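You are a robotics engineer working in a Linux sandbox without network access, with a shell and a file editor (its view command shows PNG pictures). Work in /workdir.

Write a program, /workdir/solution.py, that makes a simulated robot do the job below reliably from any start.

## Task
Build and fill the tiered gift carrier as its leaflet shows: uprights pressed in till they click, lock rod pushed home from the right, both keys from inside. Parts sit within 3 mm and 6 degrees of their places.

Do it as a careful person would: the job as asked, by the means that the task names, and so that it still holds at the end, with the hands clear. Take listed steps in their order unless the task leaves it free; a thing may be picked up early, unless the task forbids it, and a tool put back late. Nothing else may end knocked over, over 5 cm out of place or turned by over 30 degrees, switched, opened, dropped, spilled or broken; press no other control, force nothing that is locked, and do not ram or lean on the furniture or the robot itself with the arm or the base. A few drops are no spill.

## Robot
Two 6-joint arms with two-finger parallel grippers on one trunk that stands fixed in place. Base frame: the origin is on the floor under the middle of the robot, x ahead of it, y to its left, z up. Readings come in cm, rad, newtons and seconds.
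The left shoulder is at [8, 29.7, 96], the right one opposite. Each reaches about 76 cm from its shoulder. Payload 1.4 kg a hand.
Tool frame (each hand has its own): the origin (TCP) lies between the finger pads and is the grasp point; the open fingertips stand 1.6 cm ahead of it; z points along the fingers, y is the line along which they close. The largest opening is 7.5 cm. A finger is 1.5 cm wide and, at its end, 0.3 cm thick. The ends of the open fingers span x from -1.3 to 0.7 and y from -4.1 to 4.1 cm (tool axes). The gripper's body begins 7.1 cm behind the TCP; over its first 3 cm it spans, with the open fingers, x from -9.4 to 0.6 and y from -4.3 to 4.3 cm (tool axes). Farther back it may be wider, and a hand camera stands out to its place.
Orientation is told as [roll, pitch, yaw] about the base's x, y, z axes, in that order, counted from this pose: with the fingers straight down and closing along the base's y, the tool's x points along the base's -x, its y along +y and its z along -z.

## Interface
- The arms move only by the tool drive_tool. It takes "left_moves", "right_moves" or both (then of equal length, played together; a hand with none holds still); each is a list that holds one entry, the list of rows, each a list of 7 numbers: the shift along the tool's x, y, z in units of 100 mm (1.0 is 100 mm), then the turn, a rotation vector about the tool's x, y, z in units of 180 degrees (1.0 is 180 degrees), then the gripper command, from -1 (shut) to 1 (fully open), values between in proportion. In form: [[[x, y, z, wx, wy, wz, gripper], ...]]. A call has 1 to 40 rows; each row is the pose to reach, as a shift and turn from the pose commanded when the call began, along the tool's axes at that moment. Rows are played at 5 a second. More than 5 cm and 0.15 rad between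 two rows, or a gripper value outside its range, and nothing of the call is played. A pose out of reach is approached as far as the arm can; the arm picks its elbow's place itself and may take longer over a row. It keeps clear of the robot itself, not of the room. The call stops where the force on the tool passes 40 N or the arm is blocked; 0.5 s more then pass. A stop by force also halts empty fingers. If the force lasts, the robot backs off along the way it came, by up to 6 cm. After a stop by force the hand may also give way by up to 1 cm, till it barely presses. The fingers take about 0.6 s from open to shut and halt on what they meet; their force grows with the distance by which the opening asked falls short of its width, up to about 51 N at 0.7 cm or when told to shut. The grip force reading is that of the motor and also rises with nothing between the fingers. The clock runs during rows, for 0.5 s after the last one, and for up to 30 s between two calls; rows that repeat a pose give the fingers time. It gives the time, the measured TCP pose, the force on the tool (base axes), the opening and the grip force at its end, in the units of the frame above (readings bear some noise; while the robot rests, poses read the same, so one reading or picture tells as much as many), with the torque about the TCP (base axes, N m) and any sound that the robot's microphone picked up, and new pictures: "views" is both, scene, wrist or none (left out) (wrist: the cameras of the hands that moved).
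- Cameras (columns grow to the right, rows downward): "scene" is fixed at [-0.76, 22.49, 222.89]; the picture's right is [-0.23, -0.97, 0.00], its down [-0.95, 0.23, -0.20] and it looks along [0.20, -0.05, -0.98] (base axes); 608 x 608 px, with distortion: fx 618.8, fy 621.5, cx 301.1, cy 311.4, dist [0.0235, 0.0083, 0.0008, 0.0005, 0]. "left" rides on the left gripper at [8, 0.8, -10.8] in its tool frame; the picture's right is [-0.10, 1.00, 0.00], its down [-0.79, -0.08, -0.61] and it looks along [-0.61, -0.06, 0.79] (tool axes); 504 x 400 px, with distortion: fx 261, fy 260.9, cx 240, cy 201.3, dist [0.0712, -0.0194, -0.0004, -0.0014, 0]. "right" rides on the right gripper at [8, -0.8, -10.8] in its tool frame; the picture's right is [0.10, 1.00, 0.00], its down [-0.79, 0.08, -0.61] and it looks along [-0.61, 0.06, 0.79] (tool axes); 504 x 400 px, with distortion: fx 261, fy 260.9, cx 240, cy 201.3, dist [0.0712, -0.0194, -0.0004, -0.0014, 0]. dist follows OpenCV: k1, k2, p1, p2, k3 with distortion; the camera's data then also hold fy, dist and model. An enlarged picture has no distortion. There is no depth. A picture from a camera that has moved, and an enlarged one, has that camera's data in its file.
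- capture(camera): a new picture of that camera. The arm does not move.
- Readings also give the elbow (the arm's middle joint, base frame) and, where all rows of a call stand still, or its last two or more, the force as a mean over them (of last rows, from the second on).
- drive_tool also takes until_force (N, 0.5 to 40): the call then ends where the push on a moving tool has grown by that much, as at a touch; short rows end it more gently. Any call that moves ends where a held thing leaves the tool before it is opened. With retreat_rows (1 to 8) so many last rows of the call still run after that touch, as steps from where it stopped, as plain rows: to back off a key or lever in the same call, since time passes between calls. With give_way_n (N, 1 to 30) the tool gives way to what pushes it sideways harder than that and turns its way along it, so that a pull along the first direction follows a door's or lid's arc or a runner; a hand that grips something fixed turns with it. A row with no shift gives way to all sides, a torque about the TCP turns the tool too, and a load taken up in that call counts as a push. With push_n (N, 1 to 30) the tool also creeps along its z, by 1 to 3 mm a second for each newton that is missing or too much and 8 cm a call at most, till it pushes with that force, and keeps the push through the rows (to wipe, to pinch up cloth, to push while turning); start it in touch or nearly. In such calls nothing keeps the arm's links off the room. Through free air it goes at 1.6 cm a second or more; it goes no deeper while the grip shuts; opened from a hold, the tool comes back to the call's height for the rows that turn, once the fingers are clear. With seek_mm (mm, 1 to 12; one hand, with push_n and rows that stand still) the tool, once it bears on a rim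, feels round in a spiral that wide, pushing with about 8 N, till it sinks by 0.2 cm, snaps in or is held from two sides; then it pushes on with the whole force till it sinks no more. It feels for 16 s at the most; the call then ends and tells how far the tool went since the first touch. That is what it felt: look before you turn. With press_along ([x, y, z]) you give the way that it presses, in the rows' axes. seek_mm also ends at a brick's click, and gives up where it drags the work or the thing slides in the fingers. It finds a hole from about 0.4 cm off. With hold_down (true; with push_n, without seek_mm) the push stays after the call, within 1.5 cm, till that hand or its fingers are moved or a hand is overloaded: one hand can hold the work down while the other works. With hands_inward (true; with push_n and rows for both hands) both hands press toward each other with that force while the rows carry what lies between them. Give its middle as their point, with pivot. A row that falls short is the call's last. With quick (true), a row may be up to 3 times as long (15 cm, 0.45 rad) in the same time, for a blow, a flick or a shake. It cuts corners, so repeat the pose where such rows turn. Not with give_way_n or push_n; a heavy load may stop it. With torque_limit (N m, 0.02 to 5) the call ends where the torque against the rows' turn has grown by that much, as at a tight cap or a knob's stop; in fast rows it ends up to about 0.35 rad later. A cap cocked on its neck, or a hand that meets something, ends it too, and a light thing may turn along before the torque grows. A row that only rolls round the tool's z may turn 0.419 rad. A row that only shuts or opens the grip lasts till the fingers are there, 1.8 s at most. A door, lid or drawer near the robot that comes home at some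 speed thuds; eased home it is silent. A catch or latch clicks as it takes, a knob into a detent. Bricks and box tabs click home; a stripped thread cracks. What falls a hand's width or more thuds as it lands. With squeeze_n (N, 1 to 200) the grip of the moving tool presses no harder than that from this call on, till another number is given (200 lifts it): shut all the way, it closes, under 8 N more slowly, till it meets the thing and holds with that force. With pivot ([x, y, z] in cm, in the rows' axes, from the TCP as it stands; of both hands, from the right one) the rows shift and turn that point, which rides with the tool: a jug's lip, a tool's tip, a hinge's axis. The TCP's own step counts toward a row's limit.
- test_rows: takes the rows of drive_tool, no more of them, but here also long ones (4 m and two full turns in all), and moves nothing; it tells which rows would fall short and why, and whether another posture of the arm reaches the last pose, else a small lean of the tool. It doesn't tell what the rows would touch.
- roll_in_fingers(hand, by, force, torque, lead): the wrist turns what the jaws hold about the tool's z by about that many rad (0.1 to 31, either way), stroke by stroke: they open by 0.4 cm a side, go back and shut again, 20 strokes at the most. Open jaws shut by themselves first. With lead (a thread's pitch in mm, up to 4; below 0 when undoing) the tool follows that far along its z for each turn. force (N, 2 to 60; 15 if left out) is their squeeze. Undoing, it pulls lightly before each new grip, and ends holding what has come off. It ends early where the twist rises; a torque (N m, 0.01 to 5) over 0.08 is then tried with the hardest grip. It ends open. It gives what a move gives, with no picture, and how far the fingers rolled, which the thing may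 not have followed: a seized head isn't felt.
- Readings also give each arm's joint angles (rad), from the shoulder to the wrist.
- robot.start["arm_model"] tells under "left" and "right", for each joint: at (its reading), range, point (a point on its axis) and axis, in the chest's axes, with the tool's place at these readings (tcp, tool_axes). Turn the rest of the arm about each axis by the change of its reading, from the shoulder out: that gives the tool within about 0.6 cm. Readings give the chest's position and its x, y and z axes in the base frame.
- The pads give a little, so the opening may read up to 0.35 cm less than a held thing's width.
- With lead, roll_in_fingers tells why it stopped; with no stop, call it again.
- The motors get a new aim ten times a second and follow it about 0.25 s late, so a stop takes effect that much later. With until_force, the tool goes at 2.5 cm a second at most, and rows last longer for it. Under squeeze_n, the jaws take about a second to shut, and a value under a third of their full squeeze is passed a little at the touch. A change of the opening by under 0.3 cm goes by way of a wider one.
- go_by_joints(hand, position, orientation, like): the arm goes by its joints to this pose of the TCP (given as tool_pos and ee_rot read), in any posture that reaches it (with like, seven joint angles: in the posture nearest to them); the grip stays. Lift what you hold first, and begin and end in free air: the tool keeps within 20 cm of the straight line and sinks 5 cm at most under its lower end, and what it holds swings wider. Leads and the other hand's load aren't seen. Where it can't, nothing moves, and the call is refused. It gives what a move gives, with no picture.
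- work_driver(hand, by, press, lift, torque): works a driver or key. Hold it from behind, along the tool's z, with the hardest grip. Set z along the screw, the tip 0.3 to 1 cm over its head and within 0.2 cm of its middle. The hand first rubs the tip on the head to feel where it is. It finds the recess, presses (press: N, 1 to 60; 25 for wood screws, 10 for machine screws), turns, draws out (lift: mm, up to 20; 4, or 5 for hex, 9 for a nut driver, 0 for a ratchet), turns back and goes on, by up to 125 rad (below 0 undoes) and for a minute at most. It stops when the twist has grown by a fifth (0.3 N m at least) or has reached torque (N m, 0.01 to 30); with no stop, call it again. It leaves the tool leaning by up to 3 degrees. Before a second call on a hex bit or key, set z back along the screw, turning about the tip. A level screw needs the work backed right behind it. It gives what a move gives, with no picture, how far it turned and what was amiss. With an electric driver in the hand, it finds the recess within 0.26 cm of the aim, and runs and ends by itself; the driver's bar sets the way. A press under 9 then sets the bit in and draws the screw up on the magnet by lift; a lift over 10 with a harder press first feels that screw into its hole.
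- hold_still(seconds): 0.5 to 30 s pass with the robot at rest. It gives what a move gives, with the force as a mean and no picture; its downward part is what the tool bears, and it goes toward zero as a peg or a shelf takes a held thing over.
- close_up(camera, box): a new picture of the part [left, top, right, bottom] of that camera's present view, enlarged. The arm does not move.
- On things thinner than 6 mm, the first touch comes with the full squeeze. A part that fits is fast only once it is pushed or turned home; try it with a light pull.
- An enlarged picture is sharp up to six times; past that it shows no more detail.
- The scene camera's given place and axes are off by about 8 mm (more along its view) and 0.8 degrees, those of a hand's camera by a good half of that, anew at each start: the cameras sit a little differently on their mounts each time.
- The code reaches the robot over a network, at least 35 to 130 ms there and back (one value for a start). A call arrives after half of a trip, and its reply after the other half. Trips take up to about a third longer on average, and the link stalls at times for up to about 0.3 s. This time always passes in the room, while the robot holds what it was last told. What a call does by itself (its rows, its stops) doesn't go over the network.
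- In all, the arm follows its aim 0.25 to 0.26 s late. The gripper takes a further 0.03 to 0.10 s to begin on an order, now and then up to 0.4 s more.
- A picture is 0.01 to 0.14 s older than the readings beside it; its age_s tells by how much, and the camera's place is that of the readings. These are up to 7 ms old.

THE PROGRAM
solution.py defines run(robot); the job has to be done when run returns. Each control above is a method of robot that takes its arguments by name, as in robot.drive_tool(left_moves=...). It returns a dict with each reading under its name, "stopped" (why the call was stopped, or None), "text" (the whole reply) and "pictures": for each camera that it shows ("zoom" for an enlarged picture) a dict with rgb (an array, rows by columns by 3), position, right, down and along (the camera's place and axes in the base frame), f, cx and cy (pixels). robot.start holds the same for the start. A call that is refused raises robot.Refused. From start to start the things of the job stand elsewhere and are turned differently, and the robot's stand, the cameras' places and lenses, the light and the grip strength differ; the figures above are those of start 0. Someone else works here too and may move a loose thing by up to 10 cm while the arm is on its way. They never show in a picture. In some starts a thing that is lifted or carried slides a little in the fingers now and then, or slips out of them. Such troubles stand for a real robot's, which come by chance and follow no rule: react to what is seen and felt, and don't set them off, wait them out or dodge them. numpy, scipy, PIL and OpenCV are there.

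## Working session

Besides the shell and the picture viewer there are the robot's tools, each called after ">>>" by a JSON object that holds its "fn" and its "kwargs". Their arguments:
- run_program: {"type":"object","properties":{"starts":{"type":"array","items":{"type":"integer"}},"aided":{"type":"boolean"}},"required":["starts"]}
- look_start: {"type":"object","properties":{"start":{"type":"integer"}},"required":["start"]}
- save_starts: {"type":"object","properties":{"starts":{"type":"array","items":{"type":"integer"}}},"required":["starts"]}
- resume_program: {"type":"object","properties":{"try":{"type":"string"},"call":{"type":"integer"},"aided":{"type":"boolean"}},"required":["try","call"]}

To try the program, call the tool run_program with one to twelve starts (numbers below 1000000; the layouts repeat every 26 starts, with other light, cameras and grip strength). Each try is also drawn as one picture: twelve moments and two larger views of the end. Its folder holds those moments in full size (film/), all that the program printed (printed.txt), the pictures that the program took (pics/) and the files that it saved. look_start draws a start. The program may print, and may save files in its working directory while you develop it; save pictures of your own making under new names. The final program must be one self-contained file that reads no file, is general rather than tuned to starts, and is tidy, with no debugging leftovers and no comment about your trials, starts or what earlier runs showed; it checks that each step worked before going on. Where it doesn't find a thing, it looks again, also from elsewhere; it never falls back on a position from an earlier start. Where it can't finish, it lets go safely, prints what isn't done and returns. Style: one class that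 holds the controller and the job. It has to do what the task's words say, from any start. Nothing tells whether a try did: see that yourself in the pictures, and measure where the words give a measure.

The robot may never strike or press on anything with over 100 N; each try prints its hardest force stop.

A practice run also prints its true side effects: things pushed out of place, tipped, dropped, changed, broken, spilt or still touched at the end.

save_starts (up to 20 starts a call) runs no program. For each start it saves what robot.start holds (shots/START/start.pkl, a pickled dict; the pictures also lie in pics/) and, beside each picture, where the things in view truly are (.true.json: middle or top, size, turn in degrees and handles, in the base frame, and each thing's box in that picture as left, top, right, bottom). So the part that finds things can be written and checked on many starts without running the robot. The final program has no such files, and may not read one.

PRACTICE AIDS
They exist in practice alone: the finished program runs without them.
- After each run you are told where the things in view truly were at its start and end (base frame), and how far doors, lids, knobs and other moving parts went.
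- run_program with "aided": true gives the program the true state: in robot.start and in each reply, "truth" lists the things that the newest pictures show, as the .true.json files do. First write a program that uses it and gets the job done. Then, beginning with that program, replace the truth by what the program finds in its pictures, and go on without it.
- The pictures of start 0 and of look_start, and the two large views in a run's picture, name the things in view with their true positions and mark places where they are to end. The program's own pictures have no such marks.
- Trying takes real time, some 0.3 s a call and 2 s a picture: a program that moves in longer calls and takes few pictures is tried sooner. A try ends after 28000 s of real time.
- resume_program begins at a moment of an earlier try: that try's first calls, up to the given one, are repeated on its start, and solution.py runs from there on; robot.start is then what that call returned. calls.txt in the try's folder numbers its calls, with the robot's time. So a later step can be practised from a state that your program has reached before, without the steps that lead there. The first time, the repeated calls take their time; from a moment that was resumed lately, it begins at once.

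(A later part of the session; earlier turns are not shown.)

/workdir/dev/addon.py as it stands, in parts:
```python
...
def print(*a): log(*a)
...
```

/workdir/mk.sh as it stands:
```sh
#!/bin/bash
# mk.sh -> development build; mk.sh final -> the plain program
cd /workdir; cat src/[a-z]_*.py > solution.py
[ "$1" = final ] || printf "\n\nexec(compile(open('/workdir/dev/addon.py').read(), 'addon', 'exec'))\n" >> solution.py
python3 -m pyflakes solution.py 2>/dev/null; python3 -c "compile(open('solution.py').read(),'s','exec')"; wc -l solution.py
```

```bash
cd /workdir; cat src/i_plan.py; sed -n 1,230p src/j_job.py
```

```text
    # ------------------------------------------------------------ planning how to hold a part

    def make_leg(self, part, grips, frames, offsets, costs, spare, back, leans=(0,)):
        """Each grip with the part at each of the frames: the tool poses on the way there, and what each hand makes of them."""
        tools = np.array(frames)[None] @ np.array([grip.tool for grip in grips])[:, None]
        widths = np.array([[grip.width] for grip in grips])
        costs = np.hstack([costs + np.zeros(tools.shape[:2]) + ((widths + 1.5) * lean) ** 2 * 6 for lean in leans])
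        tools = np.hstack([leaned(tools, widths, lean) for lean in leans])
        tools = np.stack([pose(offset) @ tools for offset in [0 * Z, *offsets]] + [tools @ pose(-Z * back)], axis=2)
        room = np.array([joint_room(hand.arm, tools).min(-1) for hand in self.hands])
        level, outline = tools[:, :, 0, 2], np.vstack([shape.hull for shape in (*self.jaws, self.palm)])
        lowest = (level[..., :3] @ outline.T).min(-1) + level[..., 3] - widths / 2 * np.abs(level[..., 1]) - self.height()
        cost = np.where((room > 0.07) & (costs < 7) & (lowest > -0.3), cramp(room), np.inf) + costs
        return Record(part=part, grips=grips, frames=list(frames) * len(leans), tools=tools, cost=cost, spare=spare,
                      checked=np.zeros(cost.shape, bool),
                      obstacles=self.bodies(other for other in self.parts if other is not part) + self.trunk)

    def check(self, leg, index):
        """Add what the clearances and the arm's errors cost for one way to hold the part."""
        hand, grip, least = self.hands[index[0]], leg.grips[index[1]], 9.0
        tools, own, beyond = leg.tools[index[1:]], [(leg.part.shape, leg.frames[index[2]])], 0.0
        for number, tool in enumerate(tools):
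            movers = self.gripper(tool, grip.width + 2 * leg.spare)
            least = min(least, gap_between(movers, leg.obstacles), gap_between(movers, own) + 0.3 if number == 0 else 9)
            if least < 0.15:
                break
            body, arm = skins(movers), self.arm_bodies(hand, joint_angles(hand.arm, tool))[1:]
            body = body[np.linalg.norm(body - tool[:3, 3], axis=1) > 4.5]
            least = min(least, self.free_gaps(body).min() - 0.3, gap_between(arm, leg.obstacles[:-len(self.trunk)]) - 0.9)
            beyond = max(beyond, -0.3 - self.free_gaps(skins(arm[1:])).min())
        extra = np.inf
        if least >= 0.15 and beyond < 2:
            true, read = joint_room(hand.arm, np.array([tools, [self.reading_for(hand, tool) for tool in tools]])).min(1)
            if read > 0.015:
                extra = 2 * max(0.0, 0.7 - least) ** 2 / least + 12 * beyond ** 2 + max(0.0, cramp(read) - cramp(true))
        leg.checked[index], leg.cost[index] = True, leg.cost[index] + extra

    def grip_costs(self, part, grips):
        """For each hand and grip; those like one that has failed cost more."""
        costs = np.array([[grip.cost for grip in grips]] * 2)
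        for hand, tool in part.failed:
            costs[int(hand is self.hands[1])] += [0.4 + 2 * math.exp(-(apart(tool, grip.tool)[1] / 0.25) ** 2) for grip in grips]
        return costs

    def best_of(self, leg, costs=0.0, only=None):
        """The cheapest way to do a single leg, with any hand or only one: the hand, its pose and the part's."""
        costs = costs + np.array([[0 if only is None or only is hand else np.inf] for hand in self.hands])
        for _ in range(1500):
            totals = leg.cost + costs[..., None]
            index = np.unravel_index(totals.argmin(), totals.shape)
            if not np.isfinite(totals[index]):
                break
            if leg.checked[index]:
                return self.hands[index[0]], leg.tools[index[1:]][0], leg.frames[index[2]]
            self.check(leg, index)
        raise Setback('no hand gets there')

    def cheapest(self, legs):
        """The cheapest way from the first leg to the last; at each leg between, the part is set down and gripped anew."""
        pick, *stages, place = legs
        part, grips = pick.part, self.grip_costs(pick.part, pick.grips)
        for _ in range(5000):
            held, lying = [pick.cost.min(-1) + grips], []
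            for stage in stages:
                lying.append((held[-1][..., None] + stage.cost).min((0, 1)))
                held.append((stage.cost + lying[-1]).min(-1) + grips)
            totals = held.pop() + place.cost.min(-1)
            if not np.isfinite(totals.min()):
                break
            way = np.unravel_index(totals.argmin(), totals.shape)
            uses = [(place, (*way, place.cost[way].argmin()))]
            for stage in stages[::-1]:
                spot, later = (stage.cost[way] + lying.pop()).argmin(), way
                way = np.unravel_index((held.pop() + stage.cost[..., spot]).argmin(), totals.shape)
                uses = [(stage, (*way, spot)), (stage, (*later, spot))] + uses
            start, (leg, end) = (*way, pick.cost[way].argmin()), uses[0]
            waiting = [(leg, index) for leg, index in [(pick, start), *uses[::-1]] if not leg.checked[index]]
            if not waiting:
                return Record(part=part, cost=totals.min(), hand=self.hands[way[0]], grip=pick.grips[way[1]],
                              pick=pick.tools[start[1:]][0], goal=leg.frames[end[2]], path=None, astray=part.parent is self.base)
            self.check(*waiting[0])
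        return None

    def places(self, part, step):
        """The poses, in the base's frame, in which the part may be let go, and their costs."""
        places = [(step.place @ twin, 0.0) for twin in part.kind.twins]
        if part.name == 'key':
            places = [(step.place @ pose((-short, 0, 0.06), turn(Y * 2 * DEG)), short ** 2) for short in (0.9, 1.3)]
        if part.name in ('finger', 'tin') and step.place[0, 3]:
            for lean in (7 * DEG, 12 * DEG):
                tipped = pose(Z * part.shape.hull[:, 0].max() * math.sin(lean), turn(-Y * lean * np.sign(step.place[0, 3])))
                places += [(step.place @ tipped @ twin, 40 * lean ** 2) for twin in part.kind.twins]
        return places

    def stages(self, part, rest, farthest, count):
        """Free spots on the table where the part could be set down; it costs if it may overhang."""
        low, high = self.area
        free = np.ones(GRID.shape[:2], np.uint8)
        for shape, frame in self.bodies(other for other in self.parts if other is not part):
            cv2.fillConvexPoly(free, cv2.convexHull(cells(apply(frame, shape.hull))), 0)
        spots = self.random.uniform((*(low + 2), 0), (farthest, high[1], 2 * math.pi), (100 * count, 3))
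        outline = np.unique(apply(rest, part.shape.skin)[:, :2].round(), axis=0)
        points = spots[:, None, :2] + outline @ Rotation.from_rotvec(-spots[:, 2:] * Z).as_matrix()[:, :2, :2]
        columns, rows = np.clip(cells(points), 0, np.array(free.shape[::-1]) - 1).T
        gaps = cv2.distanceTransform(free, cv2.DIST_L2, 3)[rows, columns].min(0) * CELL
        fitting = np.flatnonzero((gaps > 1.5) & (points < high + 3).all((1, 2)))[:count]
        return [(flat(*spots[k, :2], self.height(), spots[k, 2]) @ rest, 0.2 * np.maximum(low - points[k], 0).max()) for k in fitting]

    def pick_leg(self, part, grips):
        self.stands.least = skins(self.bodies([part]))[:, 0].max() + 1
        frames = [self.pose_of(part) @ twin for twin in part.kind.twins[:None if part.kind.even else 1]]
        return self.make_leg(part, grips, frames, [Z * 2.5], 0.0, 0.5, 5.0, part.kind.leans)

    def stage_leg(self, part, grips, rests, farthest=50):
        spots = [spot for rest in rests for spot in self.stages(part, rest, farthest, max(200 // len(rests), 50))]
        if not spots:
            raise Setback('there is no free spot on the table')
        costs = [1.5 + cost + 100 * (1 - rest_of(part.kind, frame)[2, :3] @ frame[2, :3]) for frame, cost in spots]
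        return self.make_leg(part, grips, [frame for frame, _ in spots], [Z * 2.5], costs, 0.5, 5.0)

    def righting(self, part):
        """How to begin turning a fallen part the right way up; it may be let go a little short of a quarter turn."""
        flips, tips = part.kind.flips, [turn(12 * DEG * axis) for axis in (0 * X, X, -X, Y, -Y)]
        rests = [resting(part.shape.points, tip @ rest[:3, :3]) for rest in part.kind.rests for tip in tips]
        pick, stage, goal = self.pick_leg(part, flips), self.stage_leg(part, flips, rests[5:]), self.stage_leg(part, flips, rests[:5])
        plans = (self.cheapest([pick, *[stage] * hops, goal]) for hops in range(4))
        return next((plan for plan in plans if plan), None)

    def plan(self, part, step, patient=True):
        """How to take a part in along a path to its place, or to a spot from which another grip can."""
        base, grips = self.site(step), part.kind.grips
        if rest_of(part.kind, self.pose_of(part)) is not part.kind.rest:
            return self.righting(part)
        frames, costs = zip(*self.places(part, step))
        path = [offset + (step.place[:3, 3] - frames[0][:3, 3]) * (1, 1, 0) for offset in step.path]
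        offsets = [base[:3, :3] @ offset for offset in path]
        offsets += [offsets[0] * share for share in (0.25, 0.5, 0.75) if np.linalg.norm(offsets[0]) > 8]
        pick = self.pick_leg(part, grips)
        place = self.make_leg(part, grips, [base @ frame for frame in frames], offsets, np.array(costs), 0.3, 0.0)
        best = self.cheapest([pick, place])
        if best:
            best.path = [shifted(inverse(base) @ best.goal, offset) for offset in path + [0 * Z]]
        if best is None or best.cost > 6 and patient:
            with suppress(Setback):
                stage = self.stage_leg(part, grips, [part.kind.rest])
                for hops in (1, 2, 3):
                    if hops == 1 or best is None or best.cost > 6 * hops:
                        plan = self.cheapest([pick, *[stage] * hops, place])
                        best = plan if best is None or plan and plan.cost < best.cost else best
        return best

    def foresight(self, part):
        """How to move a part that the carrier, once it stands, would put out of reach; None if there is no need or no way."""
        carrier = [(self.kinds[step.kind].shape, self.pose_of(self.base) @ step.place)
                   for step in self.steps if step.kind in ('upright', *TIERS)]
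        now, later = (self.pick_leg(part, part.kind.grips) for _ in range(2))
        later.obstacles = carrier + self.trunk
        easy, hard = self.cheapest([now, now]), self.cheapest([later, later])
        if easy is None or hard and hard.cost < easy.cost + 10:
            return None
        stage = self.stage_leg(part, part.kind.grips, [part.kind.rest], self.middle(part)[0] - 2)
        stage.obstacles = carrier + stage.obstacles
        return self.cheapest([now, stage])

    def vantage(self, hand, part, twists):
        """A pose of the tool, well clear of everything, from which its camera tells these freedoms of a part."""
        frame, middle = self.pose_of(part), self.middle(part)
        lead = pose(-EYE - (17 + part.shape.radius) * unit((-0.45, 0, 1)))
        tools = [flat(*middle, heading * DEG) @ pose(rotation=turn(-Y * tilt * DEG) @ DOWN) @ lead
                 for heading in range(0, 360, 20) for tilt in (-10, 5, 20, 35)]
        tools = [tool for tool in tools if joint_room(hand.arm, tool) > 0.1]
        if not tools:
            raise Setback('no hand gets there')
        costs = [[4 * self.blur(hand, tool, part, twists) + 0.5 * apart(tool, self.pose_of(hand))[1]] for tool in tools]
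        views = [Record(tool=inverse(frame) @ tool, width=5.0) for tool in tools]
        return self.best_of(self.make_leg(part, views, [frame], [X, -X, Y, -Y, -Z], np.array(costs), 0.5, 0.0), only=hand)[1]

    def fence(self):
        """The parts as they are laid out tell where there is table; a stand rises just behind them, on either side."""
        if self.base.known:
            laid_out = [self.base] + [part for part in self.parts if part.credit > 0.75 and part.name != 'key']
            points, (x, y, _) = skins(self.bodies(laid_out)), self.middle(self.base)
            left, right = (points[side * (points[:, 1] - y - 8) > 0, 0].max(initial=x + 14) + 4 for side in (1, -1))
            self.stands = Record(split=y + 8, left=left, right=right, least=0.0)
            self.area = points[:, :2].min(0), points[:, :2].max(0)

    def site(self, step):
        """The base's frame, as the part that bears this step's part has it."""
        return self.pose_of(step.support.part) @ inverse(step.support.seat) if step.support else self.pose_of(self.base)

    def choose(self, step, patient):
        """The best plan among the loose parts that would do for a step."""
        parts = [part for part in self.known() if part.name == step.kind and step.colours in (None, part.colours)
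                 and not any(other.part is part for other in self.steps)]
        astray = [part for part in parts if part.parent is self.base]
        plans = [plan for plan in (self.plan(part, step, patient) for part in astray or parts) if plan]
        if not plans:
            raise Setback('no hand can take it there' if parts else 'it is not found')
        return min(plans, key=lambda plan: plan.cost)

    # ------------------------------------------------------------ keeping track of the parts

    def lost(self):
        return [part for part in self.parts if not part.known]

    def around(self, part, margin=3.0):
        return apply(self.pose_of(part), corners(part.shape.hull.min(0) - margin, part.shape.hull.max(0) + margin))

    def review(self, views):
        """Forget each loose part that is missing in the view that should show most of it; then search for all that is lost."""
        loose, scores = [part for part in self.known() if part.parent is self.table and part is not self.base], []
        for view in views:
            self.study(view)
            scores.append([(part.amount, part.match) for part in loose])
        for part, (amount, match) in zip(loose, map(max, zip(*scores))):
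            if amount > 15 and match < 0.75:
                part.known, part.credit = match > 0.35, min(part.credit, 0.72)
        self.find(views)

    def overview(self):
        for hand in self.hands:
            if not hand.load:
                self.park(hand)
        if self.base.known:
            for _ in range(2):
                self.look(self.scene, self.around(self.base, 12), self.base, (4, 4, 0), (0, 0, 12))
        self.review([self.picture(self.scene, ring((45, y, self.height()), Z, 30)) for y in (-42, 0, 42)])

    def scan(self, x, y):
        """Look down on the table from high above this spot."""
        hand = self.hands[int(y < 0)]
        spot = flat(x, y, self.height() + 22, math.atan2(y - 30 * hand.side, x) / 2)
        tools = np.array([spot @ pose(rotation=turn(-Y * tilt * DEG) @ DOWN) for tilt in range(0, 41, 10)])
        with suppress(Setback):
            self.park(self.other(hand))
            self.travel(hand, tools[np.minimum(joint_room(hand.arm, tools), 0.1).argmax()], 7.5)
            self.review([self.picture(hand.camera)])

    def close_view(self, part, margin):
        """A picture of a loose part: from a hand if one gets there, or else from above."""
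        hand = self.hands[int(self.middle(part)[1] < 0)]
        try:
            self.park(self.other(hand))
            self.travel(hand, self.vantage(hand, part, freedom(pose(self.middle(part)), 0.1, 1)), 7.5)
            return self.picture(hand.camera, self.around(part, margin))
        except Setback:
            return self.picture(self.scene, self.around(part, 12))

    def guesses(self, part, view):
        """For each way that a part can rest, its best sighting near where it is thought to be: (credit, pose, view)."""
        others, screens, best = [other for other in self.parts if other is not part], self.screens([part]), []
        colours = without(view, colour_map(view, self.height()), self.bodies(others))
        for rest in part.kind.rests:
            near = [(worth, frame, view) for worth, frame in
                    sightings(view, colours, part.kind, rest, part.colours, self.height(), screens)
                    if np.linalg.norm(apply(frame, part.shape.middle) - self.middle(part)) < 1 + part.shape.radius]
            best.append(max([(FAINT, None, view)] + near, key=lambda guess: guess[0]))
        return best

    def identify(self, part):
        """Find out which way up and which way round a part lies, from above and from close by together."""
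        for hand in self.hands:
            self.park(hand)
        above = self.guesses(part, self.picture(self.scene, self.around(part, 4)))
        close = self.guesses(part, view := self.close_view(part, 4))
        pair = max(zip(above, close), key=lambda pair: pair[0][0] + pair[1][0])
        worth, frame, source = max(pair, key=lambda guess: guess[0])
        if worth > FAINT:
            self.lay(part, frame, 0.5, 4, source.camera)
        self.study(view)
        part.known, part.unsure = worth > FAINT or part.match > 0.6, False

    def search_table(self):
        """Look for the lost parts from ever farther off the places where they were seen last."""
        spots = [(x, y) for x in (30, 46) for y in (-52, -36, -20, -6, 6, 20, 36, 52)]
        while spots and self.lost():
            last = self.pose_of(self.lost()[0])[:2, 3]
            spots.sort(key=lambda spot: np.linalg.norm(last - spot))
            self.scan(*spots.pop(0))

    def survey(self):
        for hand in self.hands:
            self.sight_jaws(hand)
        self.overview()
        self.fence()
        for y in (-30, -5, 30, 5):
            self.scan(38, y)
        self.fence()
        for part in sorted(self.parts, key=lambda part: -self.middle(part)[1]):
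            if part.known and part.credit < SURE:
                self.review([self.close_view(part, 7)])
        self.search_table()
        if not self.base.known:
            raise Setback('the base is not found')
        self.base.credit, self.surveyed = 1.0, True
        self.fence()

    # ------------------------------------------------------------ taking and letting go

    def reach_for(self, plan):
        """Bring the open jaws around a part, looking on the way; tell how the part will sit in them."""
        part, hand = plan.part, plan.hand
        planned = self.pose_of(part)
        hold = inverse(planned) @ plan.pick
        self.park(self.other(hand))
        self.travel(hand, plan.pick @ pose(-5 * Z), min(7.5, plan.grip.width + 1.0))
        self.loosen(part, pose(self.middle(part)), (0.2, 0.2, 0), (0, 0, 2))
        spots, views = [(other, self.middle(other)) for other in self.known()], [self.picture(hand.camera)]
        self.review(views if part.failed else views + [self.picture(self.scene, ring(self.middle(part), Z, 20))])
        if any(not other.known or np.linalg.norm(self.middle(other) - spot) > 2 for other, spot in spots):
            raise Setback('something has been moved')
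        for back in (2.0, 0.5):
            self.look(hand.camera, self.around(part), part, (0.5, 0.5, 0), (0, 0, 7))
            part.known = part.match > 0.5
            if not part.known or apart(planned @ hold, self.pose_of(part) @ hold)[0] > 1.5:
                raise Setback('it has been moved')
            if gap_between(self.gripper(self.pose_of(part) @ hold, hand.opening), self.obstacles(hand, part)) < 0:
                raise Setback('something lies in the way')
            unloaded = hand.force[2]
            self.glide(hand, self.pose_of(part) @ hold @ pose(-back * Z), 1.0)
        self.close_in(hand, self.pose_of(part) @ hold, 0.12, TIP * Z, tries=5)
        for _ in range(6):
            if hand.force[2] > unloaded + 5:
                self.aim_at(hand, shifted(hand.aim, 0.12 * Z))
        miss = apply(inverse(self.pose_of(hand)) @ self.pose_of(part) @ hold, TIP * Z) - TIP * Z
        return pose(miss * (1, 0, 1)) @ inverse(plan.grip.tool)

    def take(self, plan):
        """Grip a part and, if it lies on the table, lift it."""
        part, hand, width = plan.part, plan.hand, plan.grip.width
        seat, lying = self.reach_for(plan), part.parent is self.table
        try:
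            self.set_jaws(hand, 0.0, squeeze_n=part.kind.squeeze)
            if not max(0.15, width - 0.6) < hand.opening < width + 0.4:
                raise Setback('the jaws have not closed on it as they should')
        except Setback:
            self.unsettle(part, (0.5, 0.5, 0), (0, 0, 8))
            part.unsure = lying
            self.set_jaws(hand, min(7.5, max(width, hand.opening) + 1.0))
            raise
        tool = self.pose_of(hand)
        self.attach(part, hand, tool @ seat, (0.12, 0.06, 0.12), (1.5, 3, 1.5), tool)
        self.forget(hand.haze, 1.0)
        hand.load, hand.width = part, width
        if lying:
            self.glide(hand, shifted(tool, 3 * Z), 1.0)
            self.check_load(hand)

    def holds(self, hand):
        """Whether the load is still there. Slack jaws are given the time to shut."""
        if hand.load and hand.squeeze < 3:
            self.note(self.call('hold_still', seconds=1.5))
        return hand.load is not None and hand.opening > max(0.15, hand.width - 0.6)

    def check_grip(self, hand):
        if not self.holds(hand):
            raise Setback('it has slipped from the jaws')

    def check_load(self, hand):
        """Make sure of the load, and of how it sits in the jaws."""
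        self.check_grip(hand)
        self.look(hand.camera, self.around(hand.load), hand.load)
        if hand.load.match < 0.4:
            raise Setback('it has shifted in the jaws')

    def withdraw(self, hand, distance=4.0):
        """Take the hand off the work along the freest of a few straight ways."""
        tool, obstacles = self.pose_of(hand), self.obstacles(hand)

        def worth(way):
            tools = np.array([shifted(tool, way * distance * share) for share in (0.12, 0.25, 0.5, 0.75, 1)])
            gaps = [gap_between(self.gripper(other, hand.opening), obstacles) for other in tools]
            return min(gaps) + 0.05 * sum(gaps) - (joint_room(hand.arm, tools).min() < 0.02)

        self.glide(hand, shifted(tool, distance * max((-tool[:3, 2], Z, unit(Z - tool[:3, 2])), key=worth)), 1.0)

    def let_go(self, hand, parent, frame):
        part, hand.load = hand.load, None
        self.attach(part, parent, frame, 0.15, 1.5)
        self.set_jaws(hand, hand.width + 0.7)
        self.withdraw(hand)

    def drop_off(self, hand):
        """The last resort: lower the load where it is, till it rests on something, and let go."""
        part = hand.load
        depth = apply(self.pose_of(part), part.shape.hull)[:, 2].min() - self.height()
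        with suppress(Setback):
            self.advance(hand, shifted(self.pose_of(hand), -depth * Z), -Z, searches=0)
        self.let_go(hand, self.table, self.pose_of(part))
        self.unsettle(part, 0.5, 6)

    def set_down(self, hand, frame):
        """Lay the load on the table."""
        part = hand.load
        self.travel(hand, self.tool_for(hand, shifted(frame, 2.5 * Z)))
        self.look(hand.camera, None, part)
        self.advance(hand, self.tool_for(hand, shifted(frame, -0.1 * Z)), -Z, searches=0)
        self.let_go(hand, self.table, frame)
        self.lay(part, frame, 0.3, 3, hand.camera)
        self.look(hand.camera, self.around(part), part, (0.7, 0.7, 0), (0, 0, 10))

    def put_away(self, hand):
        """Lay the load on any free spot that this grip allows."""
        part, frame = hand.load, self.pose_of(hand.load)
        leg = self.stage_leg(part, [Record(tool=inverse(frame) @ self.pose_of(hand), width=hand.width)], part.kind.rests)
        leg.cost += [0.02 * apart(spot, frame)[0] + 4 * (rest_of(part.kind, spot) is not part.kind.rest) for spot in leg.frames]
        self.set_down(hand, self.best_of(leg, only=hand)[2])

    def recover(self):
        """After a setback: free the hands and find out where everything is."""
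        for hand in self.hands:
            with suppress(Setback):
                if apart(hand.aim, hand.reading)[0] > 1.1:
                    self.aim_at(hand, blend(hand.aim, hand.reading, 0.7))
            with suppress(Setback):
                if hand.load and not self.holds(hand):
                    self.attach(hand.load, self.table, self.pose_of(hand.load), 1, 5)
                    hand.load.known, hand.load = False, None
                    self.set_jaws(hand, hand.width + 0.7)
            with suppress(Setback):
                if self.path_gaps(hand, [self.posture(hand)], self.obstacles(hand))[0] < 1.5:
                    self.withdraw(hand)
        self.overview()
        for hand in self.hands:
            if hand.load:
                self.put_away(hand)
                self.overview()
        self.search_table()
```

```bash
cd /workdir; sed -n 231,560p src/j_job.py
```

```text
    # ------------------------------------------------------------ fitting a part

    def tool_for(self, hand, frame):
        """The pose of the tool at which its load has this one."""
        return frame @ inverse(self.pose_of(hand.load)) @ self.pose_of(hand)

    def wiggle(self, hand, way, radius):
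        """Lead the command out across the way and back in again, in two turns of a spiral."""
        aside, shares = np.linalg.svd(way[None])[2][1:], np.linspace(0, 1, 21)[1:, None]
        angles = 2 * math.pi * (2 * shares + self.random.random())
        offsets = radius * np.sin(math.pi * shares ** 0.7) * np.c_[np.cos(angles), np.sin(angles)] @ aside
        self.play(hand, [shifted(hand.aim, offset) for offset in offsets])

    def advance(self, hand, tool, way, point=(0, 0, 0), slack=0.15, enough=0.3, searches=5):
        """Go on to a pose in moves that keep a point on its line; tell whether less than `enough` of the way is left.

        The command leads by a centimetre at the most. Where the hand is held back, it slides about under that light push.
        """
        def way_left():
            return (apply(tool, point) - apply(self.pose_of(hand), point)) @ way

        start = left = least = way_left()
        lead, stalls, searched = 0.0, 0, 0
        while left > slack and stalls < 14 and apart(hand.aim, hand.reading)[0] < 2.0:
            stride = min(left, 2.5, 0.35 + start - left) if lead < 0.4 else min(left, 0.35, 1.0 - lead)
            if lead > 0.8 and stalls >= 2 * searched + 2:
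                if searched == (min(searches, 1) if left < enough else searches):
                    break
                self.wiggle(hand, way, 0.45 + 0.14 * searched)
                stride, searched = 0.0, searched + 1
            else:
                self.glide(hand, shifted(tool, -way * (left - stride)), 0.8)
            gain, left = left - way_left(), way_left()
            lead = max(0.0, lead + stride - gain) * (0.6 if gain > 0.25 else 1)
            stalls, searched, least = (0, 0, left) if left < least - 0.25 else (stalls + 1, searched, least)
        if lead > 0.5:
            self.aim_at(hand, shifted(hand.aim, -way * (lead - 0.3)))
        return left < enough

    def nose(self, hand, place, way):
        """The corners of the load that go first, in the tool's frame."""
        hull = hand.load.shape.hull
        depths = hull @ (place[:3, :3].T @ way)
        return apply(inverse(self.pose_of(hand)) @ self.pose_of(hand.load), hull[depths > depths.max() - 0.6])

    def watch(self, hand, nose):
        """Look at the load and the carrier where they meet, from above and from the hand."""
        self.check_grip(hand)
        spot = apply(self.pose_of(hand), nose)
        focus = corners(spot.min(0) - 5, spot.max(0) + 5)
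        self.look(self.scene, focus, self.base, (0.7, 0.7, 0), (0, 0, 3))
        above = self.agreement(self.family(self.base))
        self.look(hand.camera, focus, None if hand.guides else hand.load)
        support, shown = above + self.agreement(self.family(self.base))
        if support < 0.45 * shown - 8:
            raise Setback('the carrier has moved')
        for hole, axis in product(hand.guides, (1, 2)):
            rod, base = self.pose_of(hand.load), self.pose_of(self.base)
            point = apply(rod, X * apply(inverse(rod) @ base, hole)[0])
            self.pin(hand, point, base[:3, axis], (point - apply(base, hole)) @ base[:3, axis])

    def line_up(self, hand, step, place, way, tolerance):
        """Bring the load to a pose in the base's frame, correcting and looking in turn."""
        heading = self.site(step)[:3, :3] @ way
        for _ in range(4):
            nose, tool = self.nose(hand, place, way), self.tool_for(hand, self.site(step) @ place)
            if joint_room(hand.arm, self.reading_for(hand, tool)) < 0:
                raise Setback('the arm does not reach')
            free = hand.aim @ inverse(hand.reading)
            there = self.close_in(hand, tool, tolerance, nose.mean(0), heading)
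            if not there:
                self.aim_at(hand, shifted(free @ hand.reading, -0.9 * heading), 0.8)
                self.shaken(hand)
            self.watch(hand, nose)
            change = apply(self.tool_for(hand, self.site(step) @ place), nose) - apply(tool, nose)
            if there and np.linalg.norm(change, axis=1).max() < 1.5 * tolerance:
                return

    def snap_in(self, hand, point, clicks, most=30):
        """Press down at a point that rides with the tool, ever harder, till there is another click; then ease off."""
        start, free = hand.reading, hand.aim
        for _ in range(most // 3):
            if self.clicks == clicks:
                upright = pose(apply(hand.reading, point)) @ pose(rotation=start[:3, :3]) @ pose(-point)
                lead = joint_angles(hand.arm, hand.aim) + bends(hand.arm, hand.angles, apply(hand.reading, point), -3 * Z)
                lead += 0.5 * (joint_angles(hand.arm, upright) - joint_angles(hand.arm, hand.reading))
                self.aim_at(hand, chain(hand.arm, lead)[0], 0.6)
        self.aim_at(hand, hand.reading @ inverse(start) @ shifted(free, 0.4 * Z), 1.0)

    def shaken(self, hand):
        """After a touch, the base may have moved on the table, the parts in their places and the load in the jaws."""
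        self.loosen(self.base, self.pose_of(self.base), (0.15, 0.15, 0), (0, 0, 0.7))
        for step in self.steps:
            if step.done and step.kind in TIERS:
                self.loosen(step.part, self.pose_of(step.part), (0.03, 0.03, 0), (0, 0, 0.2))
        if hand.load:
            self.loosen(hand.load, self.pose_of(hand), (0.1, 0.02, 0.1), (0.3, 2, 0.3))

    def lag(self, hand, step, goal, nose):
        """How far the load's leading corners are from where the goal has them, in the base's axes."""
        site = self.site(step)
        return (apply(self.tool_for(hand, site @ goal), nose) - apply(self.pose_of(hand), nose)) @ site[:3, :3]

    def pass_gate(self, hand, step, gate, goal, way, lined_up):
        """Line the load up at a gate and take it on to the next."""
        kind, clicks = hand.load.kind, self.clicks
        for number in range(4):
            if number or not lined_up:
                self.line_up(hand, step, gate, way, 0.15)
            site, start, nose = self.site(step), hand.aim, self.nose(hand, goal, way)
            tool, pressed = self.tool_for(hand, site @ goal), step.kind == 'upright'
            if step.kind == 'key':
                self.feel(hand, self.pose_of(hand), -Z, 0.6, 0.8)
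                self.aim_at(hand, shifted(hand.aim, 0.3 * Z))
                tool[2, 3] = self.pose_of(hand)[2, 3]
            through = self.advance(hand, tool, site[:3, :3] @ way, nose.mean(0), 0.45 if pressed else 0.15, kind.engaged)
            if through and pressed:
                self.snap_in(hand, nose.mean(0), clicks)
            self.shaken(hand)
            if through and step.kind in TIERS:
                point = apply(self.pose_of(hand), nose.mean(0))
                self.pin(hand, point, site[:3, 0], -self.lag(hand, step, goal, nose).mean(0)[0])
            if self.clicks > clicks and pressed:
                return
            if through and not pressed:
                self.watch(hand, nose)
                if (self.lag(hand, step, goal, nose) @ way).max() < kind.engaged + 0.15:
                    return
            self.aim_at(hand, start, 0.8)
        raise Setback('it does not go in')

    def insert(self, plan, step):
        """Take the load in through the gates of its path, from outside or from where it already is, and let go."""
        hand, part, path = plan.hand, plan.part, plan.path
        way = np.round(unit(path[-1][:3, 3] - path[-2][:3, 3]))
        if plan.astray:
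            gates = [gate for gate in path[1:-2] if self.lag(hand, step, gate, np.zeros(3)) @ way > 0] + path[-2:]
        else:
            self.travel(hand, self.tool_for(hand, self.site(step) @ path[0]))
            self.shaken(hand)
            self.check_load(hand)
            self.line_up(hand, step, path[0], way, 0.4)
            gates = path[1:]
        try:
            for gate, goal in zip(gates, gates[1:]):
                hand.guides = [hole for hole in step.holes if apply(gate, part.shape.hull)[:, 0].min() < hole[0] - 1]
                aside = np.cross(self.lag(hand, step, gate, self.nose(hand, gate, way)), way)
                self.pass_gate(hand, step, gate, goal, way, gate is not gates[0] and np.abs(aside).max() < 0.15)
        except Setback:
            self.back_out(hand, step, path[0], -way)
            raise
        finally:
            hand.guides = []
        step.seat = min((step.place @ twin for twin in part.kind.twins), key=lambda place: apart(place, path[-1])[1])
        step.part = part
        self.let_go(hand, self.base, self.site(step) @ (path[-1] if step.kind == 'key' else step.seat))

    def back_out(self, hand, step, gate, way):
        """Take the load straight back out as far as a gate; what won't come out is let go where it is."""
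        if self.holds(hand):
            heading, distance = self.site(step)[:3, :3] @ way, self.lag(hand, step, gate, np.zeros(3)) @ way
            with suppress(Setback):
                if self.advance(hand, shifted(self.pose_of(hand), distance * heading), heading, slack=0.5, enough=1.2):
                    return
            self.let_go(hand, self.base, self.pose_of(hand.load))

    def freedoms(self, step):
        """The ways in which a part may miss its place: a frame, and shifts along and turns about its axes."""
        shape = step.part.shape
        frame = self.site(step) @ step.place @ pose(shape.middle)
        if step.part.kind.pushes:
            return frame, (0.3, 0.03, 0.01), (0, 0, 3 * (step.kind == 'key'))
        return frame, 0.3, np.array([20, 20, 20 * (step.kind != 'tin')]) / shape.radius

    def examine(self, hand, step):
        """Find out afresh how a part sits in its place; tell whether the pictures show it."""
        part, scores = step.part, np.zeros(2)
        for camera in (hand.camera, self.scene):
            view = self.picture(camera, self.around(part))
            self.study(view, self.base, (0.5, 0.5, 0), (0, 0, 2))
            if camera is hand.camera:
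                self.loosen(part, *self.freedoms(step))
            self.see(view, [part])
            scores += self.agreement([part])
        return scores[0] >= 0.5 * scores[1]

    def misfit(self, step):
        """How far a part's middle is from its place, how far its highest corner is above it, and how it is turned."""
        shape, error = step.part.shape, inverse(self.site(step)) @ self.pose_of(step.part)
        rise = (apply(error, shape.hull) - apply(step.seat, shape.hull))[:, 2].max()
        return apply(error, shape.middle) - apply(step.seat, shape.middle), rise, turn_of(error @ inverse(step.seat))[2]

    def nudge(self, hand, start, end, way, press, aside):
        """Push with the fingertips from one pose to another and on to a stop, bear to one side, and come back."""
        self.close_in(hand, shifted(start, -0.6 * way), 0.15, TIP * Z, way)
        free = hand.aim
        self.feel(hand, start, way, press, 0.5 * (end[:3, 3] - start[:3, 3]) @ way)
        self.feel(hand, end, way, press, 1.2)
        if np.linalg.norm(aside) > 0.2:
            self.aim_at(hand, shifted(hand.aim, aside), 0.3)
        self.aim_at(hand, free, 0.8)

    def push_home(self, step):
        """Push a part to its stop with the tips of the shut jaws; a key is squared up against its upright as well."""
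        part, site = step.part, self.site(step)
        way = site[:3, :3] @ unit(-step.path[-1] * (1, 1, 0))
        frames = [site @ step.place @ twin for twin in part.kind.twins]
        leg = self.make_leg(part, part.kind.pushes, frames, [0.3 * way, -2 * way, 2 * Z - 2 * way], 0.0, 0.0, 0.0)
        parked = [[0.5 * (apart(self.pose_of(hand), site)[0] > 40)] for hand in self.hands]
        hand, tool, frame = self.best_of(leg, self.grip_costs(part, part.kind.pushes) + parked)
        part.failed.append((hand, inverse(frame) @ tool))
        tool, back = inverse(site) @ tool, part.shape.middle + inverse(site @ step.seat)[:3, :3] @ -way * part.shape.radius
        self.park(self.other(hand))
        self.travel(hand, shifted(site @ tool, 2 * Z - 2 * way), 0.0)
        for press in (0.9, 1.2, 1.2, 1.4, 1.4):
            self.examine(hand, step)
            (offset, _, yaw), site = self.misfit(step), self.site(step)
            if press > 1 and abs(offset[0]) < 0.15 and abs(yaw) < 3 * DEG:
                break
            start = shifted(site @ tool, apply(self.pose_of(part), back) - apply(site @ step.seat, back))
            self.nudge(hand, start, site @ tool, way, press, np.clip(9 * yaw, -0.9, 0.9) * np.cross(Z, way))
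            self.attach(part, self.base, site @ step.seat, 0.04, 0.3)
            self.shaken(hand)
        self.withdraw(hand)

    def confirm(self, step):
        """See from a good viewpoint that a part sits in its place, unless it has clicked in."""
        part = step.part
        hand = min(self.hands, key=lambda hand: apart(self.pose_of(hand), self.pose_of(part))[0])
        if step.kind != 'upright':
            with suppress(Setback):
                self.travel(hand, self.vantage(hand, part, freedom(*self.freedoms(step))), 6.0)
            shown = self.examine(hand, step) or step.kind == 'rod'
            offset, rise, yaw = self.misfit(step)
            if part.kind.pushes and shown:
                if abs(offset[0]) > 0.28 or abs(yaw) > 5.5 * DEG:
                    raise Setback('it is not home')
            elif not shown or np.linalg.norm(offset[:2]) > 0.6 or rise > 0.5:
                step.part, part.known = None, shown
                raise Setback('it does not sit in its place')
        shift, swing = part.kind.play
        self.attach(part, self.base, self.site(step) @ step.seat, (shift, shift, 0.03), (0.2, 0.2, swing))
        if step.kind == 'upright':
            for camera in (hand.camera, self.scene):
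                self.look(camera, self.around(part), self.base)
        step.done = True

    # ------------------------------------------------------------ the job

    def carry_out(self, plan, step=None):
        part = plan.part
        upset = rest_of(part.kind, self.pose_of(part)) is not part.kind.rest
        try:
            self.take(plan)
            self.insert(plan, step) if plan.path else self.set_down(plan.hand, plan.goal)
        except Setback:
            part.failed.append((plan.hand, plan.grip.tool))
            raise
        part.unsure = upset and rest_of(part.kind, plan.goal) is part.kind.rest

    def bring_forward(self):
        """Parts behind the carrier that would get out of reach are first laid where a hand can take them later."""
        for part in self.known():
            for _ in range(3 * (self.middle(part)[0] > self.middle(self.base)[0] + 8)):
                try:
                    if part.known and (plan := self.foresight(part)):
                        self.carry_out(plan)
                    break
                except Setback as trouble:
                    print(f'bringing the {part.name} forward: {trouble}')
                    with suppress(Setback):
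                        self.recover()

    def attempt(self, step):
        for number in range(8):
            if step.part is None:
                for part in self.known():
                    if part.unsure:
                        self.identify(part)
                self.carry_out(self.choose(step, number == 0), step)
        if step.part is None:
            raise Setback('no grip serves')
        if step.part.kind.pushes:
            self.push_home(step)
        self.confirm(step)

    def do(self, step):
        for number in range(12):
            try:
                if number or self.lost():
                    self.recover()
                return self.attempt(step)
            except Setback as trouble:
                print(f'{step.name}: {trouble}')
        raise Setback(f'the {step.name} could not be fitted')

    def finish(self):
        """Leave the hands empty and clear of the work."""
        for way_out in (self.put_away, self.put_away, self.drop_off):
            for hand in self.hands:
                with suppress(Setback):
                    if hand.load:
                        way_out(hand)
        for hand in self.hands * 3:
            try:
                self.park(hand)
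            except Setback:
                with suppress(Setback):
                    self.withdraw(hand)

    def build(self):
        try:
            self.survey()
            self.bring_forward()
            for step in self.steps:
                self.do(step)
        except Setback as trouble:
            print(f'Stopped: {trouble}')
        self.finish()
        missing = [step.name for step in self.steps if not step.done]
        print('Not done: ' + ', '.join(missing) if missing else 'The carrier is built.')


def run(robot):
    CarrierBuilder(robot).build()
```

```bash
cd /workdir; cat tmp/ov.py; cat tmp/v.py; ls runs | tail -14; grep -hE "^[a-z].*: " runs/040*/log.txt | sed 's/^[^:]*: //' | sort | uniq -c | sort -rn | head -20
```

```text
exec(open('/workdir/dev/replay.py').read())
import sys
for run in sys.argv[1:]:
    t=Tape(run); c=CarrierBuilder(Record(start=t.start)); ns=[n for n,cam in t.shots() if cam=='scene'][:3]
    c.review([t.view(c,n) for n in ns]); e=ck(t.d+'/ck_*survey*'); out=[]
    for p in c.parts:
        if not p.known: out.append(p.name[:3]+'--'); continue
        d=min(np.linalg.norm(c.middle(p)[:2]-e.middle(q)[:2]) for q in e.parts if q.name==p.name)
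        out.append('%s%.0f%s'%(p.name[:3],100*p.credit,'!%.0f'%d if d>3.5 else ''))
    print(run,' '.join(out),flush=True)
# v.py out.jpg height run:n[r] ... : montage of overlays (r = raw picture)
exec(open('/workdir/dev/replay.py').read()); import sys
h=int(sys.argv[1]); ims=[]; tapes={}
for a in sys.argv[2:]:
    run,n=a.split(':')
    if n.endswith('r'):
        t=tapes.setdefault(run,None) or Tape(run); tapes[run]=t; im=(255*(t.pic(int(n[:-1]))['rgb'][...,::-1]/255.)**0.7).astype(np.uint8)
    else: im=cv2.imread('/workdir/runs/%s/v%04d.jpg'%(run,int(n)))
    ims.append(cv2.resize(im,(int(im.shape[1]*h/im.shape[0]),h),interpolation=cv2.INTER_CUBIC))
rows=[np.hstack(ims[k:k+3]) for k in range(0,len(ims),3)]; W=max(r.shape[1] for r in rows)
cv2.imwrite('/workdir/tmp/a.jpg',np.vstack([np.pad(r,((0,0),(0,W-r.shape[1]),(0,0))) for r in rows]))
039_start68
039_start71
040_start208
040_start209
040_start210
040_start211
040_start212
040_start213
040_start214
040_start215
040_start216
040_start217
040_start218
040_start219
      5 it does not sit in its place
      3 something has been moved
      2 stopped in row 3 (right hand): the force on the tool passed its limit at 40 N (the readings are from after the stop); the commanded pose is now the measured one
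      2 it has been moved
      1 the carrier has moved
      1 the arm does not reach
      1 stopped in row 20 (left hand): the held thing left the tool; the commanded pose is now the measured one
      1 stopped in row 13 (left hand): the held thing left the tool; the commanded pose is now the measured one
      1 stopped in row 12 (right hand): the held thing left the tool; the commanded pose is now the measured one
      1 stopped in row 10 (right hand): the held thing left the tool; the commanded pose is now the measured one
      1 it has slipped from the jaws
```

```bash
cd /workdir; ./mk.sh final; awk '{ if (length($0) > 120) c++; if (length($0) > 130) print NR": "length($0) } END { print c" over 120" }' solution.py; grep -nE "open\(|import os|pickle|truth|debug|TODO|start [0-9]|trial" solution.py; python3 -c "import pyflakes" 2>&1 | tail -1
```

```text
2215 solution.py
862: 131
1202: 132
1440: 131
1568: 134
1586: 134
45 over 120
ModuleNotFoundError: No module named 'pyflakes'
```

```bash
cd /workdir; python3 - <<'E'
import ast,re,collections
s=open('solution.py').read(); t=ast.parse(s)
defs=[n.name for n in ast.walk(t) if isinstance(n,(ast.FunctionDef,ast.ClassDef))]
glob=[x.id for n in t.body if isinstance(n,ast.Assign) for tt in n.targets for x in ast.walk(tt) if isinstance(x,ast.Name)]
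for d in defs+glob:
    if len(re.findall(r'\b'+d+r'\b',s))<2: print('unused',d)
for f in ast.walk(t):
    if isinstance(f,ast.FunctionDef):
        st={n.id for n in ast.walk(f) if isinstance(n,ast.Name) and isinstance(n.ctx,ast.Store)}|{a.arg for a in f.args.args}
        ld={n.id for n in ast.walk(f) if isinstance(n,ast.Name) and isinstance(n.ctx,ast.Load)}
        u=[x for x in st-ld if x not in('_','self')]
        if u: print(f.name,u)
E
awk 'length($0) > 120 {print NR": "$0}' solution.py | cut -c1-150
```

```text
unused run
unused __init__
95: # ---------------------------------------------------------------- shapes: convex solids and the edges that a camera sees
197:     `clarity` is the share of the edges that a picture can be expected to show; `label` is a corner of the print on its top.
281:     solids = [corners((left, -1.8, 0), (right, 1.8, 1.2)) for left, right in ((-10.7, -9.37), (-8.03, 8.03), (9.37, 10.7))]
377:     """Tool poses from all around the jaws' axis, for holds (point, axis, width); the tips stay within the part's bounds."""
379:     for (point, axis, width), side, quarter, angle in product(holds, (1, -1), range(4), (0, 15, 30, 39, 45, 51, 60, 75)):
415:                   leans=np.r_[0, leans, np.negative(leans)] * DEG, engaged=engaged, rests=rests, flips=flips_of(shape, flips))
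534:     return Record(points=found[:, :3], pixels=project(view, found[:, :3])[0], rates=rates, owner=found[:, 6].astype(int),
862:     return (match + weakest) / 2 * (0.55 + 0.45 * shown) * min(1, 0.5 + filled) * (1 - spilt) * min(1, 0.6 + amount / 60) * side_up
880:         scores.append(cv2.filter2D(layers[window][..., 0], -1, inside) - 1.5 * cv2.filter2D(layers[window][..., 1], -1, around))
989:         hand = Record(name=name, side=side, arm=arm, parent=None, slot=self.allot(24, 1.0), reading=reading, angles=angles,
996:         return self.add_node(self.table, np.eye(4), name=name, kind=kind, shape=kind.shape, colours=colours or kind.colours,
1151:             if np.linalg.norm(hand.aim[:3, 3] - hand.reading[:3, 3] - lead) > 1.1 or np.linalg.norm(hand.force - force) > 9:
1179:         points = np.array([np.vstack([apply(chain(hand.arm, angles)[0], skin), skins(self.arm_bodies(hand, angles)[2:])])
1202:         """Postures from here to the goal along a short way that keeps well clear of everything; a load stays low over the table."""
1210:             return np.array([np.interp(shares * lengths(way)[-1], lengths(way), joint) for joint in np.transpose(way)]).T
1227:             needed = np.minimum(np.minimum(ends[0] + 0.12 * length * shares, ends[1] + 0.12 * length * shares[::-1]), CLEARANCE)
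1231:         for cost, way in sorted(((effort(way), way) for way in self.detours(hand, start, goal)), key=lambda entry: entry[0]):
1232:             if cost < np.inf and least > 0 and want(way, 9.0) < max(least - 0.03, 0) and (lack := want(way, 2.0)) < least:
1270:             return hidden(np.array(self.robot.start['pictures']['scene']['position']), work, bodies).mean() - tool[0, 3] / 300
1288:         reply = self.call('close_up', camera=camera.name, box=np.r_[middle - half, middle + half].round().astype(int).tolist())
1326:             return [(node.shape, shifted(back @ self.pose_of(node, state), haze @ state)) for node, haze in zip(nodes, hazes)]
1376:         """Learn from a view. A poor fit may mean that the suspect has shifted, or that an arm is far off its reading."""
1380:             prior = self.reconsider(view, prior, self.family(suspect), 0.8, lambda: self.unsettle(suspect, shifts, turns))
1410:                 if gap_to(spot, [(block(part.shape.hull.min(0), part.shape.hull.max(0), 0), self.pose_of(part))])[0] < 0.4]
1440:                     kind, wanted, fallen = alike[0].kind, alike[0].colours, self.surveyed and not all(part.known for part in alike)
1451:         point, yaw = pose((*spot[:2, 3], self.height())), yaw_of(spot) % (-math.pi if part is self.base else 2 * math.pi)
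1465:         """Each grip with the part at each of the frames: the tool poses on the way there, and what each hand makes of them."""
1473:         lowest = (level[..., :3] @ outline.T).min(-1) + level[..., 3] - widths / 2 * np.abs(level[..., 1]) - self.height()
1490:             least = min(least, self.free_gaps(body).min() - 0.3, gap_between(arm, leg.obstacles[:-len(self.trunk)]) - 0.9)
1494:             true, read = joint_room(hand.arm, np.array([tools, [self.reading_for(hand, tool) for tool in tools]])).min(1)
1503:             costs[int(hand is self.hands[1])] += [0.4 + 2 * math.exp(-(apart(tool, grip.tool)[1] / 0.25) ** 2) for grip in grips]
1520:         """The cheapest way from the first leg to the last; at each leg between, the part is set down and gripped anew."""
1541:                               pick=pick.tools[start[1:]][0], goal=leg.frames[end[2]], path=None, astray=part.parent is self.base)
1552:                 tipped = pose(Z * part.shape.hull[:, 0].max() * math.sin(lean), turn(-Y * lean * np.sign(step.place[0, 3])))
1568:         return [(flat(*spots[k, :2], self.height(), spots[k, 2]) @ rest, 0.2 * np.maximum(low - points[k], 0).max()) for k in fitting]
1586:         pick, stage, goal = self.pick_leg(part, flips), self.stage_leg(part, flips, rests[5:]), self.stage_leg(part, flips, rests[:5])
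1614:         """How to move a part that the carrier, once it stands, would put out of reach; None if there is no need or no way."""
1637:         return self.best_of(self.make_leg(part, views, [frame], [X, -X, Y, -Y, -Z], np.array(costs), 0.5, 0.0), only=hand)[1]
1671:         """Forget each loose part that is missing in the view that should show most of it; then search for all that is lost."""
1866:         leg = self.stage_leg(part, [Record(tool=inverse(frame) @ self.pose_of(hand), width=hand.width)], part.kind.rests)
1867:         leg.cost += [0.02 * apart(spot, frame)[0] + 4 * (rest_of(part.kind, spot) is not part.kind.rest) for spot in leg.frames]
1907:         The command leads by a centimetre at the most. Where the hand is held back, it slides about under that light push.
1975:                 lead = joint_angles(hand.arm, hand.aim) + bends(hand.arm, hand.angles, apply(hand.reading, point), -3 * Z)
2006:             through = self.advance(hand, tool, site[:3, :3] @ way, nose.mean(0), 0.45 if pressed else 0.15, kind.engaged)
2102:         tool, back = inverse(site) @ tool, part.shape.middle + inverse(site @ step.seat)[:3, :3] @ -way * part.shape.radius
```

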